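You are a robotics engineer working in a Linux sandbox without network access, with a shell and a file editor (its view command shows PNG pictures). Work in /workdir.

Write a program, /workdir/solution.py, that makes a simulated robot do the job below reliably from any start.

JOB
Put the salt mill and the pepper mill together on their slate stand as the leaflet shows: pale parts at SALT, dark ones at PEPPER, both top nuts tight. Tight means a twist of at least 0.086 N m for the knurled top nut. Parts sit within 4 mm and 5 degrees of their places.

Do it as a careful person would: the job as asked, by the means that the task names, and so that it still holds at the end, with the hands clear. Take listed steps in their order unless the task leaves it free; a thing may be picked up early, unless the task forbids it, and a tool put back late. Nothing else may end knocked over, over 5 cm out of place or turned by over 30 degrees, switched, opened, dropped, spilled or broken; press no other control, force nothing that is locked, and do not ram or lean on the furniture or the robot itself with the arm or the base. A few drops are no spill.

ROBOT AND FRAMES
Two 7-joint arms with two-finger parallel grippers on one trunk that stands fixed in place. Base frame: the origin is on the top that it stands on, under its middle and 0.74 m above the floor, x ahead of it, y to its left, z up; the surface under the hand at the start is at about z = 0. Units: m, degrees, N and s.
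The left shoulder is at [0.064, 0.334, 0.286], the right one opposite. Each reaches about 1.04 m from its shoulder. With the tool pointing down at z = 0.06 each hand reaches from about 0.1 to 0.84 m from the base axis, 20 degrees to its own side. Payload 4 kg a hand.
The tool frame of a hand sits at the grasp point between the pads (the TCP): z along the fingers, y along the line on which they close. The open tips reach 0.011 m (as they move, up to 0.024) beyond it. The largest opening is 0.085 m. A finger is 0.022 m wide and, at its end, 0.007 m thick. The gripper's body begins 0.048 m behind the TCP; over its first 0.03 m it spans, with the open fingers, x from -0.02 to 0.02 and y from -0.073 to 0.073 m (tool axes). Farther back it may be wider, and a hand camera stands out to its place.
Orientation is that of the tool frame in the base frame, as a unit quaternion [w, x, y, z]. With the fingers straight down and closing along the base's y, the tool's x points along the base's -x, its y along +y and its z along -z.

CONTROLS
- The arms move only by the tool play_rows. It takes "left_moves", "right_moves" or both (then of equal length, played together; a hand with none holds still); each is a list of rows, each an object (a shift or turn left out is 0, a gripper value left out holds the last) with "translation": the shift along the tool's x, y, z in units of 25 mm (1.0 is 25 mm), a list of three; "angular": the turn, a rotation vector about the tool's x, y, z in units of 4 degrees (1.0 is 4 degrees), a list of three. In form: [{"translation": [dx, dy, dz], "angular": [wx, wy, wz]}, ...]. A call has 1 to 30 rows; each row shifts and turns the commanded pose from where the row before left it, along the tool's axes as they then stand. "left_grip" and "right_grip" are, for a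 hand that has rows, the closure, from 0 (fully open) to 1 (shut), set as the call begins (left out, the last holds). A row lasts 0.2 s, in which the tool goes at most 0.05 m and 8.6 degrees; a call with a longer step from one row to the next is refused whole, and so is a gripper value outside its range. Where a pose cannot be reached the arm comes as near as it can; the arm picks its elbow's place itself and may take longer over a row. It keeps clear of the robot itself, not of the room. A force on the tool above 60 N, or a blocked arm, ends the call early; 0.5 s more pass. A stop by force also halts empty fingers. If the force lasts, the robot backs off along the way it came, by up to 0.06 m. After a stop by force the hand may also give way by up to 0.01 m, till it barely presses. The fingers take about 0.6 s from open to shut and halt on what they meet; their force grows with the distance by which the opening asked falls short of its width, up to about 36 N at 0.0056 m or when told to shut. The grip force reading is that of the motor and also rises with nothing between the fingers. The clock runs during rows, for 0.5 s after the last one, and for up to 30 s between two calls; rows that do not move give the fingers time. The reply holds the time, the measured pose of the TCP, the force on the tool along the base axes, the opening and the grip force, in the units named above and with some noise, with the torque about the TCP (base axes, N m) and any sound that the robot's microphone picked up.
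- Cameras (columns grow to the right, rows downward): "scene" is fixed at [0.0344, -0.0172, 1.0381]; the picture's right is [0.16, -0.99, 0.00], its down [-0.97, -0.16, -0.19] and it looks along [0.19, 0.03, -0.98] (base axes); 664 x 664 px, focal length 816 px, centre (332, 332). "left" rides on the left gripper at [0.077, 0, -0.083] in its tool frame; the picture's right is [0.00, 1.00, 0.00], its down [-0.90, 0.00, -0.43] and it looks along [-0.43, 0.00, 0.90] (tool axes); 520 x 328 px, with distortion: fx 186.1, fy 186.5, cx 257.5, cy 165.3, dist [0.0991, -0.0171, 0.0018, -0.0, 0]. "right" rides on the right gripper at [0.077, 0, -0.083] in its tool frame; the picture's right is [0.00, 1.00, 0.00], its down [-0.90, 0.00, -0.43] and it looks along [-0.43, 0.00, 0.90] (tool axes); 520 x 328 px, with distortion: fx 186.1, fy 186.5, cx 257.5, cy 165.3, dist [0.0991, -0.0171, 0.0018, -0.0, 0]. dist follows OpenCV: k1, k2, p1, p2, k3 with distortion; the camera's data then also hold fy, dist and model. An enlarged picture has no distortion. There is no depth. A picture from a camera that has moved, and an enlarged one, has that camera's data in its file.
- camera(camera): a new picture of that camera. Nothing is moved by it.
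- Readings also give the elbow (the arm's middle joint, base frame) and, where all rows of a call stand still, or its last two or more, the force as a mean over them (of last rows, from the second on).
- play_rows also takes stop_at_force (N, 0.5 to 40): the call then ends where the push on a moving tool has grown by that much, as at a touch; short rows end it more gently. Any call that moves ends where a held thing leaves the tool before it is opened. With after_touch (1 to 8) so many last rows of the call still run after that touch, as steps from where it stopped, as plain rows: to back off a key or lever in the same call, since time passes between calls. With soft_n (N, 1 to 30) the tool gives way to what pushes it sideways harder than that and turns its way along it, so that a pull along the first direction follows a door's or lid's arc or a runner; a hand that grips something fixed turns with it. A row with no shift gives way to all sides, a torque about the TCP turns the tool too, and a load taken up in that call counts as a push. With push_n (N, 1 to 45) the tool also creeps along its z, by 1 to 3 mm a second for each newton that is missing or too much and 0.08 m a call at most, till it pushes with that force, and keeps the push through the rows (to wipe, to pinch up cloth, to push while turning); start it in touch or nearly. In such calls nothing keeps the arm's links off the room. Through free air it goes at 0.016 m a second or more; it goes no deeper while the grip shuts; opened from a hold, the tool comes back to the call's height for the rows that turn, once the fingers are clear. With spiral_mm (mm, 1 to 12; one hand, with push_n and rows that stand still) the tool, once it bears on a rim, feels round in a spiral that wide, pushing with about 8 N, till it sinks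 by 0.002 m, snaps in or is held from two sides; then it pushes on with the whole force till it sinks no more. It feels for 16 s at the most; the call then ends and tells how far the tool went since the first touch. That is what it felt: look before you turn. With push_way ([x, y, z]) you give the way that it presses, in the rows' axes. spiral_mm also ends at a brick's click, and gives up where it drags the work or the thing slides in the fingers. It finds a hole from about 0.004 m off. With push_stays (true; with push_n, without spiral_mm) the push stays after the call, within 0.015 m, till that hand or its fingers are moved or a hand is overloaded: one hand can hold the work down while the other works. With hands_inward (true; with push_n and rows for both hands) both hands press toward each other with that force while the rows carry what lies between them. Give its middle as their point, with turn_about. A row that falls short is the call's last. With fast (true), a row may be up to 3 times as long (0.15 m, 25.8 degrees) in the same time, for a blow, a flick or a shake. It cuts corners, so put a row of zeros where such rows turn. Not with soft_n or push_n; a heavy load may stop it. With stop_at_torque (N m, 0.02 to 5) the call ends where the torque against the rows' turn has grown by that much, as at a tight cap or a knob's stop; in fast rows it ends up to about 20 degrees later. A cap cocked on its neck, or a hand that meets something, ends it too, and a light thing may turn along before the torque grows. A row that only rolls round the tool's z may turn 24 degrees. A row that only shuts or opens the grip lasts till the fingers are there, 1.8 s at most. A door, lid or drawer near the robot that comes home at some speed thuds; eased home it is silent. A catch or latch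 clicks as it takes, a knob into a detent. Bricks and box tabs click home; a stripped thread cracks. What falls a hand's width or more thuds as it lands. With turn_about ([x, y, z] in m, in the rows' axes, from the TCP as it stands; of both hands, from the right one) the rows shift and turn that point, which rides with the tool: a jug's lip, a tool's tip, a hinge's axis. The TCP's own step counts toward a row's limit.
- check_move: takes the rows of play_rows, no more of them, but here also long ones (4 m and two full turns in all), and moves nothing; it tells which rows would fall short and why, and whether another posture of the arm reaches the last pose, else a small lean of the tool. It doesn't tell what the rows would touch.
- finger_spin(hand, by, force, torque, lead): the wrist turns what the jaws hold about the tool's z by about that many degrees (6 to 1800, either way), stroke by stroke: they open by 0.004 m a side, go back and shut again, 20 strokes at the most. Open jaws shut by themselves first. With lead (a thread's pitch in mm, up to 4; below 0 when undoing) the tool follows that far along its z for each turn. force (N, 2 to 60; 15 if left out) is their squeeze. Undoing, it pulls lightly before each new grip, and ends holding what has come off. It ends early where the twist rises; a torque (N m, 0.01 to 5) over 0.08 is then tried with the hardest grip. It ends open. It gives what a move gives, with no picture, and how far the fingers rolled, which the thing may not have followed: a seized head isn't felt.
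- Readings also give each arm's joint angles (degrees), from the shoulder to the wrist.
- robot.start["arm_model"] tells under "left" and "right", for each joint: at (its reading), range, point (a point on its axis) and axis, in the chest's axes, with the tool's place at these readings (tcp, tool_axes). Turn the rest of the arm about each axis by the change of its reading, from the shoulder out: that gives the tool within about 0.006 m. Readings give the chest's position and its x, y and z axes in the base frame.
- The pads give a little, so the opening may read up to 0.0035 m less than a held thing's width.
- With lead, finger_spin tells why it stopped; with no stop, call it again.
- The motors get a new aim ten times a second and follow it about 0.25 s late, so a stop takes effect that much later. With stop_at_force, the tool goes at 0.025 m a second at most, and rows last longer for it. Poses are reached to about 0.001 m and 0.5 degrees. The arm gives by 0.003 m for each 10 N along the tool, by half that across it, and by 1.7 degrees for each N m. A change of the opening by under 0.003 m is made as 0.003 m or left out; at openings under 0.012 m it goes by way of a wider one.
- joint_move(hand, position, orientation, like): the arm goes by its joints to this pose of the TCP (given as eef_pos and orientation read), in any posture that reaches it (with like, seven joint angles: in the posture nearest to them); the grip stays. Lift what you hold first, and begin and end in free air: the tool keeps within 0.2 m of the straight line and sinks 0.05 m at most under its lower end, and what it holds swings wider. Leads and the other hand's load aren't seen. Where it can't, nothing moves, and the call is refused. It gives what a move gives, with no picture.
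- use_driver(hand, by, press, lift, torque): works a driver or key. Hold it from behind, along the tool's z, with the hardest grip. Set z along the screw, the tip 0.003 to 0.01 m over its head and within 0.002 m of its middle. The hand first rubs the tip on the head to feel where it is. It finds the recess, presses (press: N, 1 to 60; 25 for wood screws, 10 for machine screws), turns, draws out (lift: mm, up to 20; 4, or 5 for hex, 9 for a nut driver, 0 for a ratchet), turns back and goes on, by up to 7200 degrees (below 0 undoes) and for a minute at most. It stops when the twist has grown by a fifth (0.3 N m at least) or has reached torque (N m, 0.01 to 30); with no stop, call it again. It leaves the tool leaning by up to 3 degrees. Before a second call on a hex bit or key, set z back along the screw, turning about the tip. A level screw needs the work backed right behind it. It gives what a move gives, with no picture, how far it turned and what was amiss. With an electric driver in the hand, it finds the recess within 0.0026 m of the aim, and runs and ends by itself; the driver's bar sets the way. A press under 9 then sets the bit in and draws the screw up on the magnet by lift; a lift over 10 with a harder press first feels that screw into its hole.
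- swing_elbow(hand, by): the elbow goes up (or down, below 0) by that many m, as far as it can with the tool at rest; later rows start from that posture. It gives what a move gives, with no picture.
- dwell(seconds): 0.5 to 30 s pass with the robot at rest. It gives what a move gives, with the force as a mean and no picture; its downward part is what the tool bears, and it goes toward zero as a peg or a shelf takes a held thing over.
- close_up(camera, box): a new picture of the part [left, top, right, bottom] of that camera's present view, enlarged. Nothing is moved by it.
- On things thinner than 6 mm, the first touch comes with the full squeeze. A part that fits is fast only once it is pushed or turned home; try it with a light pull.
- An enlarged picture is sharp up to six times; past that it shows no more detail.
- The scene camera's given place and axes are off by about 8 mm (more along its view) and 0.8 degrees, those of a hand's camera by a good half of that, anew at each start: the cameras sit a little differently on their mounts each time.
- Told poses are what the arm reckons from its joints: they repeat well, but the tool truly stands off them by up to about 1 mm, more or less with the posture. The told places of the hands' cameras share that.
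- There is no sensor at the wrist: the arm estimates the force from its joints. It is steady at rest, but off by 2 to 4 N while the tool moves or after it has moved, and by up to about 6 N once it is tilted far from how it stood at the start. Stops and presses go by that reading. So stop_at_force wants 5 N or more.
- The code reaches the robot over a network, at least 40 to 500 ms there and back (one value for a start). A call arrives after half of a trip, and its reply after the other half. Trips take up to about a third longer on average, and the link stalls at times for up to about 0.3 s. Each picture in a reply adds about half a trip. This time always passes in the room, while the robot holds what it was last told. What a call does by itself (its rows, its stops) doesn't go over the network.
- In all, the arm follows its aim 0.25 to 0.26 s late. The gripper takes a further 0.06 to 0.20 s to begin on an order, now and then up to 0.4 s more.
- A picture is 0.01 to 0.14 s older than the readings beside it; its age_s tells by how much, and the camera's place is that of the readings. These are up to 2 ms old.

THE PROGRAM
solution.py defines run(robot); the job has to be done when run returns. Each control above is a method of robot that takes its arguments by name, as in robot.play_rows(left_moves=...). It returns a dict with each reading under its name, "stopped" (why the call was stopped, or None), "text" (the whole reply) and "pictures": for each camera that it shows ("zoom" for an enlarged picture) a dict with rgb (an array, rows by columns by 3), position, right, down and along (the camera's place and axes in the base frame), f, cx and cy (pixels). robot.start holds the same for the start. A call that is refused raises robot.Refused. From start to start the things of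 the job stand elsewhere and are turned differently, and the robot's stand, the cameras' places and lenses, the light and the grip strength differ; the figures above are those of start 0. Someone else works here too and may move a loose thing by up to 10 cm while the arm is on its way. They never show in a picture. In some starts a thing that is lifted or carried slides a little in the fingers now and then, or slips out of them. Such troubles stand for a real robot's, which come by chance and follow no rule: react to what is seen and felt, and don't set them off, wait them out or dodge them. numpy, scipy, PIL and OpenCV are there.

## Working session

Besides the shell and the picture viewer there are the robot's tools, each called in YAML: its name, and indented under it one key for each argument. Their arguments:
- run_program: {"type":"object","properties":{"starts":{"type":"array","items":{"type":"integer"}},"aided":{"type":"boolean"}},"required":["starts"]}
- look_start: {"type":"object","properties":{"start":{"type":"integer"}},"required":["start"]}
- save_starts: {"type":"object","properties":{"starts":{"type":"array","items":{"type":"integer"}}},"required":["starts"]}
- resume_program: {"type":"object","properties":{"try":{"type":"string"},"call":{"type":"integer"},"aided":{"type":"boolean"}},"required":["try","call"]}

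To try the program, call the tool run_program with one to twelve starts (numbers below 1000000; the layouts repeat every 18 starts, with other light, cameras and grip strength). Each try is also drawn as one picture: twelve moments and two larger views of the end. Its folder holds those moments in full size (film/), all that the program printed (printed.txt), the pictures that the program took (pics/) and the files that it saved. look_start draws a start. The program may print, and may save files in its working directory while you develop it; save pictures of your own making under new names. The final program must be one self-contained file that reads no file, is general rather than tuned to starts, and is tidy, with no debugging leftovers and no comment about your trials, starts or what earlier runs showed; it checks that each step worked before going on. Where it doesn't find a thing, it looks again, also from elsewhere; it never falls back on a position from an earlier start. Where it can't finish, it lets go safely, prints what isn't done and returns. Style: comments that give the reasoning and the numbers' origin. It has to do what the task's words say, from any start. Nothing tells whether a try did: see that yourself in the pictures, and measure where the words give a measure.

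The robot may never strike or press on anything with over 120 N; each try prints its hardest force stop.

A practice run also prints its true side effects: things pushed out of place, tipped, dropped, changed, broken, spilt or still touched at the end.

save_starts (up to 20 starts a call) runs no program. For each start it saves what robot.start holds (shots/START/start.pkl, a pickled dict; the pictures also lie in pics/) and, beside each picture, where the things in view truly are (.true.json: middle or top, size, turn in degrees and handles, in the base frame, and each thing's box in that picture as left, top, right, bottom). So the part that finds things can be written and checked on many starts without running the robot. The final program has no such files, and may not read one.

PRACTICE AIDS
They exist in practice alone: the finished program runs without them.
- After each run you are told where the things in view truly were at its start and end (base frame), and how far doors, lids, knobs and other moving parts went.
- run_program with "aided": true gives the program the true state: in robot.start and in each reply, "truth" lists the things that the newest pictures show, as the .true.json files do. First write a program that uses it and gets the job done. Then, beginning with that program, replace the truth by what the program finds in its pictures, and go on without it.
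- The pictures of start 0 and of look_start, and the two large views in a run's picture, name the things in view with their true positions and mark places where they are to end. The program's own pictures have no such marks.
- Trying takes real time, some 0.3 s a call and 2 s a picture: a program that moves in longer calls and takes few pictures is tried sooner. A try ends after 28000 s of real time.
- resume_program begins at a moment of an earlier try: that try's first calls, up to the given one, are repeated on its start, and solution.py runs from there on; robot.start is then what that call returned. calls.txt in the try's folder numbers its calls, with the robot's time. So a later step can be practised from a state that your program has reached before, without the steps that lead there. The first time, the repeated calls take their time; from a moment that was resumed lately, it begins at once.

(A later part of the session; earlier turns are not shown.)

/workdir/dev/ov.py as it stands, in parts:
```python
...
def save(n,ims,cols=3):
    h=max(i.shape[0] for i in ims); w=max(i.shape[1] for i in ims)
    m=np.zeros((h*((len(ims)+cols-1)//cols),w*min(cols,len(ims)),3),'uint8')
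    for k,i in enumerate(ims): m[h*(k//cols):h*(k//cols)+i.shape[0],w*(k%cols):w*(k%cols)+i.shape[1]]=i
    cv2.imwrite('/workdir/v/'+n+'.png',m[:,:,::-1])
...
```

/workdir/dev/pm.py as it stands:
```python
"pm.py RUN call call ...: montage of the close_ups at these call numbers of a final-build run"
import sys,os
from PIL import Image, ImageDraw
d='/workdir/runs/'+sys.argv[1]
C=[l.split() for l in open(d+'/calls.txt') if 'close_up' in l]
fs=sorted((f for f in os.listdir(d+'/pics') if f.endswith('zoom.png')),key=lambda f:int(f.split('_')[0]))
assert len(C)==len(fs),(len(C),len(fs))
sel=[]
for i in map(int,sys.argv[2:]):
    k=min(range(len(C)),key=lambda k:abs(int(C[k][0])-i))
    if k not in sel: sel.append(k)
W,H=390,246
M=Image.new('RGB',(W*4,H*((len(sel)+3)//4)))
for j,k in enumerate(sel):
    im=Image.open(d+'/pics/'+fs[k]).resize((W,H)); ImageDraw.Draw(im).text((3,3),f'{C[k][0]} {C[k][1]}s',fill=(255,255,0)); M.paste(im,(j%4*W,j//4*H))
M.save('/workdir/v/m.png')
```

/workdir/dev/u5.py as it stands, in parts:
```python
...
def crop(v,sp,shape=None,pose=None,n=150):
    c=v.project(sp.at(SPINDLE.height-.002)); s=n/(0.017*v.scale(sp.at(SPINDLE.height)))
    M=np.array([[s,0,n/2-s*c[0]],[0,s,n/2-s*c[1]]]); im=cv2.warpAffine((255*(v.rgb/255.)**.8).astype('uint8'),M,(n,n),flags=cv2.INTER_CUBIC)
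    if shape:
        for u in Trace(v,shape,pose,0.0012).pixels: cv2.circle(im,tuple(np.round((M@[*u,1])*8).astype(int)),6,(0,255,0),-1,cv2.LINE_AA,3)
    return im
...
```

```bash
cd /workdir; cmp solution.py /tmp/final_v4.py && echo same; cd runs; awk 'NF>4' 046_start150/calls.txt | head; grep -n -B1 -A1 finger_spin 046_start150/calls.txt | awk '{printf "%s:%s:%s ", $1,$2,substr($4,1,1)}' | sed 's/[0-9]*[-:]\([0-9]*:[0-9.]*:[a-z]\)/\1/g'; echo; echo; awk '{printf "%s%s ", $1,substr($4,1,1)}' 046_start150/calls.txt | cut -c520-; echo; tail -16 046_start147/calls.txt | awk '{printf "%s%s ", $1,substr($4,1,1)}'; python3 - <<'E'
from PIL import Image
M=Image.new('RGB',(1200,800))
for k,n in enumerate(range(147,153)):
    im=Image.open(f'/workdir/runs/046_start{n}/film.png').convert('RGB').crop((120,600,520,1000)); M.paste(im,(k%3*400,k//3*400))
M.save('/workdir/v/ends.png')
E
```

```text
same
482:927.1:p 483:989.2:f 484:990.0:p 485:1060.8:f 486:1061.6:p 487:1101.0:f 488:1101.8:p 489:1113.7:f 490:1114.7:p --:: 518:1161.4:p 519:1230.8:f 520:1231.7:p 521:1301.2:f 522:1302.2:p 523:1349.4:f 524:1350.2:p 525:1361.7:f 526:1362.7:p 

6j 127j 128c 129j 130j 131c 132j 133j 134p 135j 136c 137c 138c 139p 140p 141p 142p 143p 144j 145j 146c 147j 148c 149j 150c 151j 152c 153j 154j 155p 156c 157c 158c 159p 160p 161p 162p 163p 164p 165j 166j 167c 168j 169j 170c 171j 172j 173c 174p 175j 176c 177c 178c 179p 180p 181p 182p 183p 184j 185j 186c 187j 188j 189c 190j 191j 192p 193c 194c 195c 196p 197p 198p 199p 200p 201p 202p 203p 204p 205p 206p 207p 208p 209p 210p 211p 212p 213p 214p 215p 216p 217p 218p 219p 220p 221p 222j 223j 224c 225j 226j 227c 228j 229j 230c 231j 232j 233p 234j 235j 236j 237c 238c 239p 240p 241p 242p 243p 244c 245p 246p 247p 248p 249p 250p 251p 252j 253c 254j 255c 256j 257c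 258j 259j 260p 261j 262j 263j 264j 265c 266c 267p 268p 269p 270p 271p 272c 273p 274p 275p 276p 277p 278p 279p 280j 281j 282c 283j 284c 285j 286j 287c 288p 289j 290j 291j 292c 293c 294p 295p 296p 297p 298j 299j 300c 301p 302p 303p 304p 305p 306p 307p 308p 309j 310j 311c 312j 313c 314j 315j 316c 317j 318j 319p 320j 321j 322c 323c 324p 325p 326p 327p 328p 329c 330p 331p 332p 333p 334p 335p 336p 337p 338j 339j 340c 341j 342c 343j 344j 345c 346j 347j 348p 349j 350c 351c 352p 353p 354p 355p 356p 357c 358p 359c 360p 361p 362p 363p 364p 365p 366p 367j 368c 369j 370c 371j 372c 373j 374j 375p 376j 377j 378j 379c 380c 381p 382p 383p 384p 385p 386c 387p 388c 389p 390p 391p 392p 393p 394p 395p 396j 397j 398c 399j 400j 401c 402j 403c 404p 405j 406j 407j 408j 409c 410c 411p 412p 413p 414p 415p 416c 417p 418c 419p 420p 421p 422p 423p 424p 425p 426j 427c 428j 429j 430c 431j 432j 433j 434c 435j 436j 437p 438j 439j 440c 441c 442p 443p 444p 445p 446p 447p 448c 449p 450c 451p 452p 453p 454p 455p 456p 457p 458j 459c 460j 461j 462c 463j 464j 465c 466p 467j 468j 469c 470c 471p 472p 473p 474p 475p 476c 477p 478c 479p 480p 481p 482p 483f 484p 485f 486p 487f 488p 489f 490p 491p 492j 493j 494c 495j 496j 497c 498j 499j 500c 501j 502p 503j 504j 505c 506c 507p 508p 509p 510p 511p 512c 513p 514c 515p 516p 517p 518p 519f 520p 521f 522p 523f 524p 525f 526p 527p 528j 529c 530j 531j 532c 533j 534j 535j 536c 537j 538j 

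666f 667p 668f 669p 670p 671j 672j 673c 674j 675j 676c 677j 678j 679c 680j 681j 
```

View /workdir/v/ends.png

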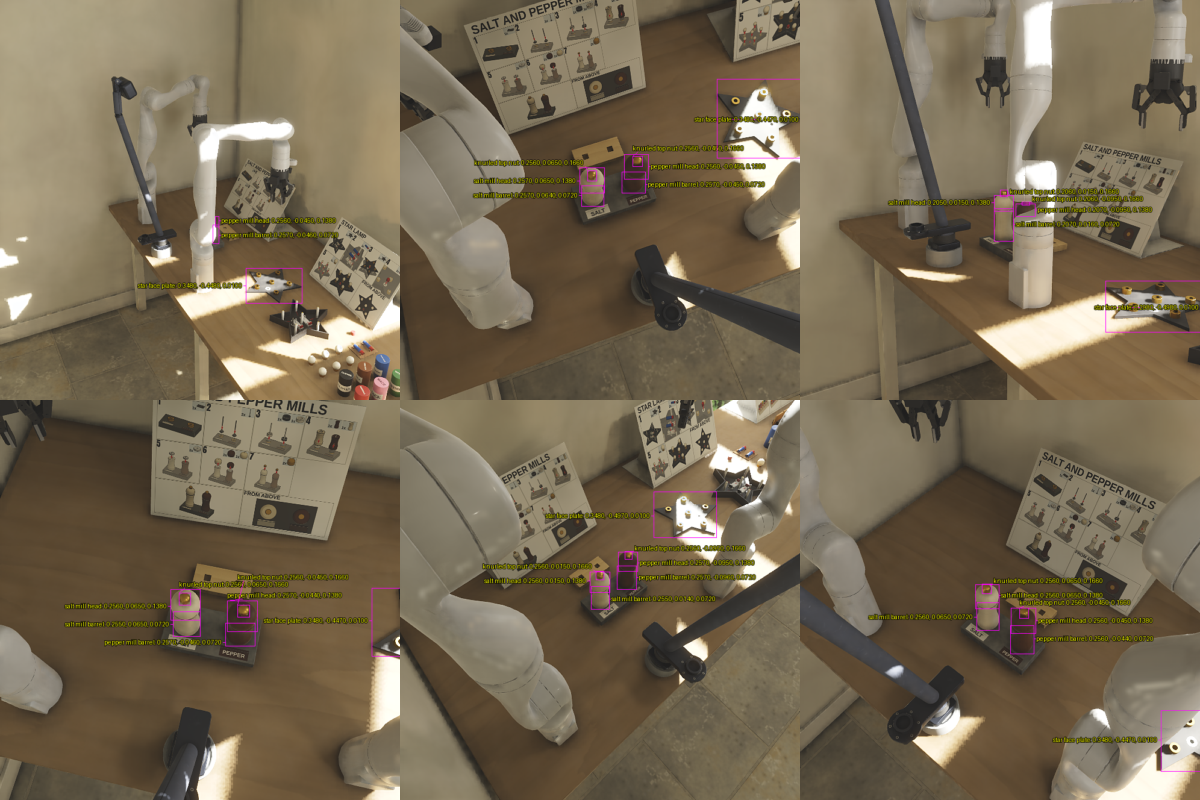

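```bash
cd /workdir/dev; grep finger_spin ../runs/046_start147/calls.txt | awk '{printf "%s ",$1}'; echo; sed -n 196,222p ../runs/046_start150/calls.txt | awk '{printf "%s:%s ",$1,$2}'; echo; awk '$1>170 && $1<260 {printf "%s%s ", $1,substr($4,1,1)}' ../runs/046_start151/calls.txt; echo
S=$(grep finger_spin ../runs/046_start147/calls.txt | awk 'NR==4{print $1}')
python3 pm.py 046_start147 $((S+5)) $((S+8)) $((S+11)) 679; cp ../v/m.png ../v/a.png
python3 pm.py 046_start150 176 186 189 193 194 195 224 227; cp ../v/m.png ../v/b.png
python3 - <<'E'
from PIL import Image
a,b=Image.open('/workdir/v/a.png'),Image.open('/workdir/v/b.png')
M=Image.new('RGB',(a.width,a.height+b.height)); M.paste(a,(0,0)); M.paste(b,(0,a.height)); M.save('/workdir/v/m.png')
E
```

```text
624 626 628 630 632 662 664 666 668 
196:376.0 197:378.2 198:379.2 199:382.3 200:383.1 201:384.1 202:386.0 203:386.8 204:387.8 205:389.8 206:390.6 207:391.6 208:393.5 209:394.4 210:395.4 211:397.2 212:398.1 213:399.1 214:400.8 215:401.6 216:402.7 217:404.6 218:405.4 219:406.4 220:407.5 221:409.1 222:410.9 
171c 172c 173p 174p 175p 176p 177p 178j 179j 180c 181j 182j 183c 184j 185j 186p 187c 188c 189c 190p 191p 192p 193p 194p 195p 196j 197c 198j 199j 200c 201j 202j 203c 204p 205j 206j 207c 208c 209p 210p 211p 212p 213j 214j 215j 216c 217j 218j 219c 220j 221j 222j 223j 224j 225j 226c 227j 228c 229j 230j 231c 232j 233j 234c 235j 236c 237j 238c 239j 240c 241j 242j 243c 244j 245j 246c 247j 248c 249j 250j 251j 252j 253j 254j 255j 256c 257j 258j 259j 
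```

View /workdir/v/m.png

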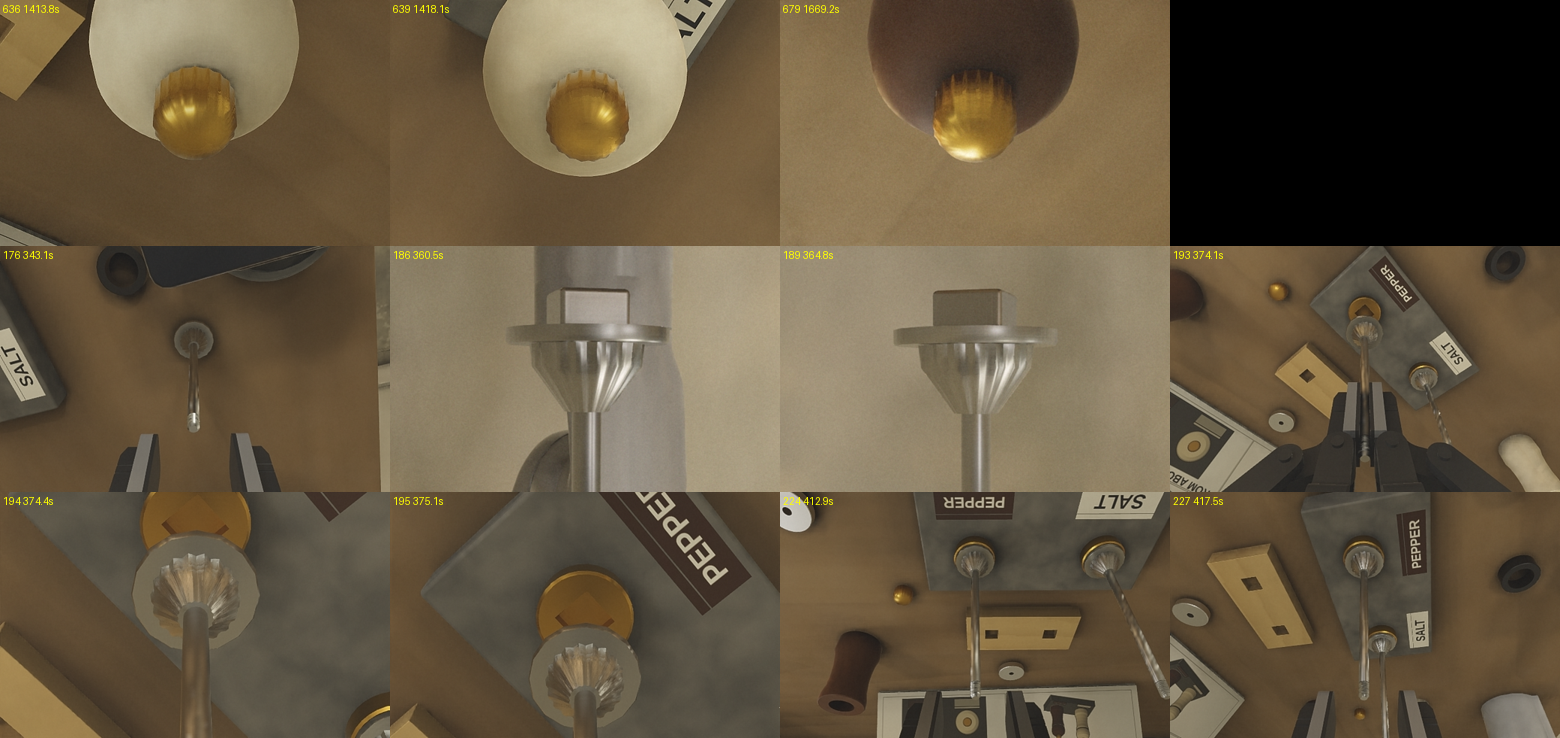

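```bash
cd /workdir/dev; python3 pm.py 046_start151 207 208 216 243; cd ..; sed -n 207,213p runs/046_start151/calls.txt | awk '{printf "%s:%s ",$1,$2}'; awk '$1>259 && $1<310 {printf "%s%s ", $1,substr($4,1,1)}' runs/046_start151/calls.txt; cat > solution.py <<'E'
def run(robot):
    print(robot.start['clock'], robot.start['stopped'])
E
```

```text
207:373.3 208:373.5 209:374.4 210:377.5 211:378.3 212:379.8 213:381.4 260c 261j 262c 263j 264c 265j 266j 267c 268j 269c 270j 271c 272j 273c 274j 275j 276c 277j 278c 279j 280j 281c 282j 283c 284j 285j 286p 287j 288j 289c 290c 291p 292p 293p 294p 295p 296c 297p 298p 299p 300p 301p 302p 303p 304j 305j 306c 307j 308c 309j 
```

View /workdir/v/m.png

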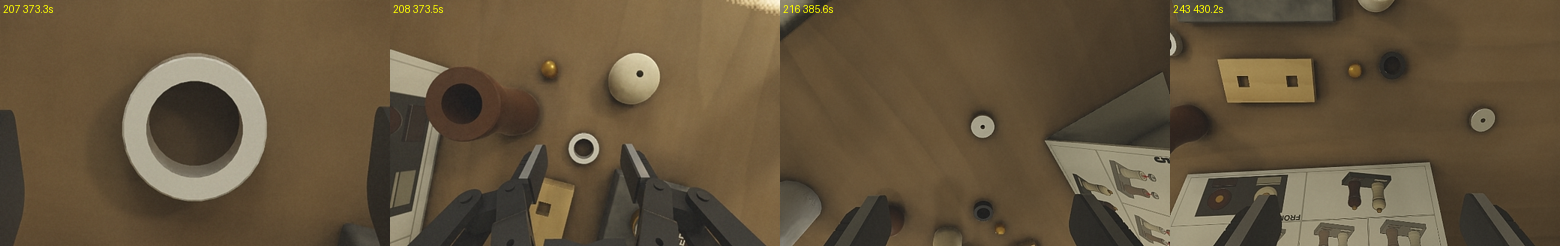

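resume_program:
  try: "046_start150"
  call: 221

```text
start 150: the program ran to its end; ended at 409 s after 0 calls; force stops 0; side effects: none; picture: runs/047_start150/film.png
truly, at the start (base frame, m): mill spindle middle [0.419, 0.14, 0.069], turned 24.0 degrees; salt grinding ring middle [0.042, -0.163, 0.007], turned -36.0 degrees; salt mill barrel middle [0.228, 0.299, 0.046], turned -116.0 degrees; drive plate middle [0.466, 0.008, 0.006], turned -3.0 degrees; salt mill head middle [0.12, -0.102, 0.02], turned 9.0 degrees; mill spindle middle [0.071, 0.087, 0.069], turned 116.0 degrees; pepper grinding ring middle [0.108, 0.019, 0.007], turned -67.0 degrees; pepper mill barrel middle [0.411, -0.199, 0.046], turned -74.0 degrees; drive plate middle [0.224, -0.198, 0.006], turned 68.0 degrees; pepper mill head middle [0.398, 0.269, 0.02], turned -40.0 degrees; knurled top nut middle [0.328, 0.299, 0.009], turned 33.0 degrees; knurled top nut middle [0.32, -0.123, 0.009], turned -7.0 degrees; leaflet middle [0.618, 0.008, 0.133], turned -87.0 degrees; spindle block middle [0.373, 0.01, 0.009], turned -90.0 degrees; slate mill stand middle [0.248, 0.01, 0.018], turned -90.0 degrees
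truly, at the end (base frame, m): mill spindle middle [0.256, 0.065, 0.098], turned -2.0 degrees; salt grinding ring middle [0.042, -0.163, 0.007], turned -36.0 degrees; salt mill barrel middle [0.228, 0.299, 0.046], turned -116.0 degrees; drive plate middle [0.466, 0.008, 0.006], turned -3.0 degrees; salt mill head middle [0.12, -0.102, 0.02], turned 9.0 degrees; mill spindle middle [0.256, -0.045, 0.098], turned 92.0 degrees; pepper grinding ring middle [0.108, 0.019, 0.007], turned -67.0 degrees; pepper mill barrel middle [0.411, -0.199, 0.046], turned -74.0 degrees; drive plate middle [0.224, -0.198, 0.006], turned 68.0 degrees; pepper mill head middle [0.398, 0.269, 0.02], turned -40.0 degrees; knurled top nut middle [0.328, 0.299, 0.009], turned 33.0 degrees; knurled top nut middle [0.32, -0.123, 0.009], turned -7.0 degrees; slate mill stand middle [0.248, 0.01, 0.018], turned -90.0 degrees; spindle block middle [0.373, 0.01, 0.009], turned -90.0 degrees; leaflet middle [0.618, 0.008, 0.133], turned -87.0 degrees; star face plate middle [0.348, -0.447, 0.01], turned -54.0 degrees
409.1 None
```

```bash
cp /tmp/final_v4.py /workdir/solution.py
```

```text
(no output)
```

```bash
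cd /workdir; cat > solution.py <<'E'
def run(robot):
    print(robot.start['clock'], robot.start['stopped'])
E
```

```text
(no output)
```

resume_program:
  try: "046_start150"
  call: 538

```text
start 150: the program ran to its end; ended at 1386 s after 0 calls; force stops 0; side effects: none; picture: runs/048_start150/film.png
truly, at the start (base frame, m): mill spindle middle [0.419, 0.14, 0.069], turned 24.0 degrees; salt grinding ring middle [0.042, -0.163, 0.007], turned -36.0 degrees; salt mill barrel middle [0.228, 0.299, 0.046], turned -116.0 degrees; drive plate middle [0.466, 0.008, 0.006], turned -3.0 degrees; salt mill head middle [0.12, -0.102, 0.02], turned 9.0 degrees; mill spindle middle [0.071, 0.087, 0.069], turned 116.0 degrees; pepper grinding ring middle [0.108, 0.019, 0.007], turned -67.0 degrees; pepper mill barrel middle [0.411, -0.199, 0.046], turned -74.0 degrees; drive plate middle [0.224, -0.198, 0.006], turned 68.0 degrees; pepper mill head middle [0.398, 0.269, 0.02], turned -40.0 degrees; knurled top nut middle [0.328, 0.299, 0.009], turned 33.0 degrees; knurled top nut middle [0.32, -0.123, 0.009], turned -7.0 degrees; leaflet middle [0.618, 0.008, 0.133], turned -87.0 degrees; spindle block middle [0.373, 0.01, 0.009], turned -90.0 degrees; slate mill stand middle [0.248, 0.01, 0.018], turned -90.0 degrees
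truly, at the end (base frame, m): mill spindle middle [0.256, 0.065, 0.098], turned -4.0 degrees; salt mill barrel middle [0.257, 0.065, 0.072], turned 146.0 degrees; drive plate middle [0.256, 0.065, 0.12], turned -7.0 degrees; salt mill head middle [0.256, 0.065, 0.138], turned 7.0 degrees; mill spindle middle [0.256, -0.045, 0.098], turned 87.0 degrees; pepper grinding ring middle [0.257, -0.046, 0.046], turned -73.0 degrees; pepper mill barrel middle [0.256, -0.046, 0.072], turned -80.0 degrees; drive plate middle [0.256, -0.045, 0.12], turned 64.0 degrees; pepper mill head middle [0.257, -0.045, 0.138], turned -76.0 degrees; knurled top nut middle [0.256, 0.065, 0.166], turned -1.0 degrees; knurled top nut middle [0.256, -0.045, 0.166], turned -45.0 degrees; star face plate middle [0.348, -0.447, 0.01], turned -54.0 degrees
1385.9 None
```

```bash
cp /tmp/final_v4.py /workdir/solution.py; cd /workdir/runs; for r in 046_start150 040_start132; do awk '$1<136{printf "%s", substr($4,1,1)}' $r/calls.txt; echo; done
```

```text
ppjjjjjjcjjjcjcjcjcjjcjcjcjcjjcjjjjjcjjjcjjjjjjcjcjjcjjcjcjcjcjjcjjjcjjcjjjcjjjcjjjjjjcjjjjjjcjjjjcjjcjjcjcjjjjcjjcjjjjcjjjjcjjcjjcjjpj
ppjjjjjcjjjcjjjjjjjcjcjcjjcjcjcjcjcjjjjjcjjjcjcjcjjcjjcjcjcjcjjcjjjcjjcjjjjcjjjcjjjjjjcjjjjjjcjjjcjjjjjcjjcjcjjjjcjjcjjjjcjjjjcjjcjjcjj
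```

```bash
cmp /workdir/solution.py /tmp/final_v4.py && echo same; wc -l /workdir/solution.py; cd /workdir && python3 -m py_compile solution.py && echo compiles; grep -nE "open\(|pickle|truth|imwrite|\.save\(|np\.load" solution.py | head
```

```text
same
2190 /workdir/solution.py
compiles
```

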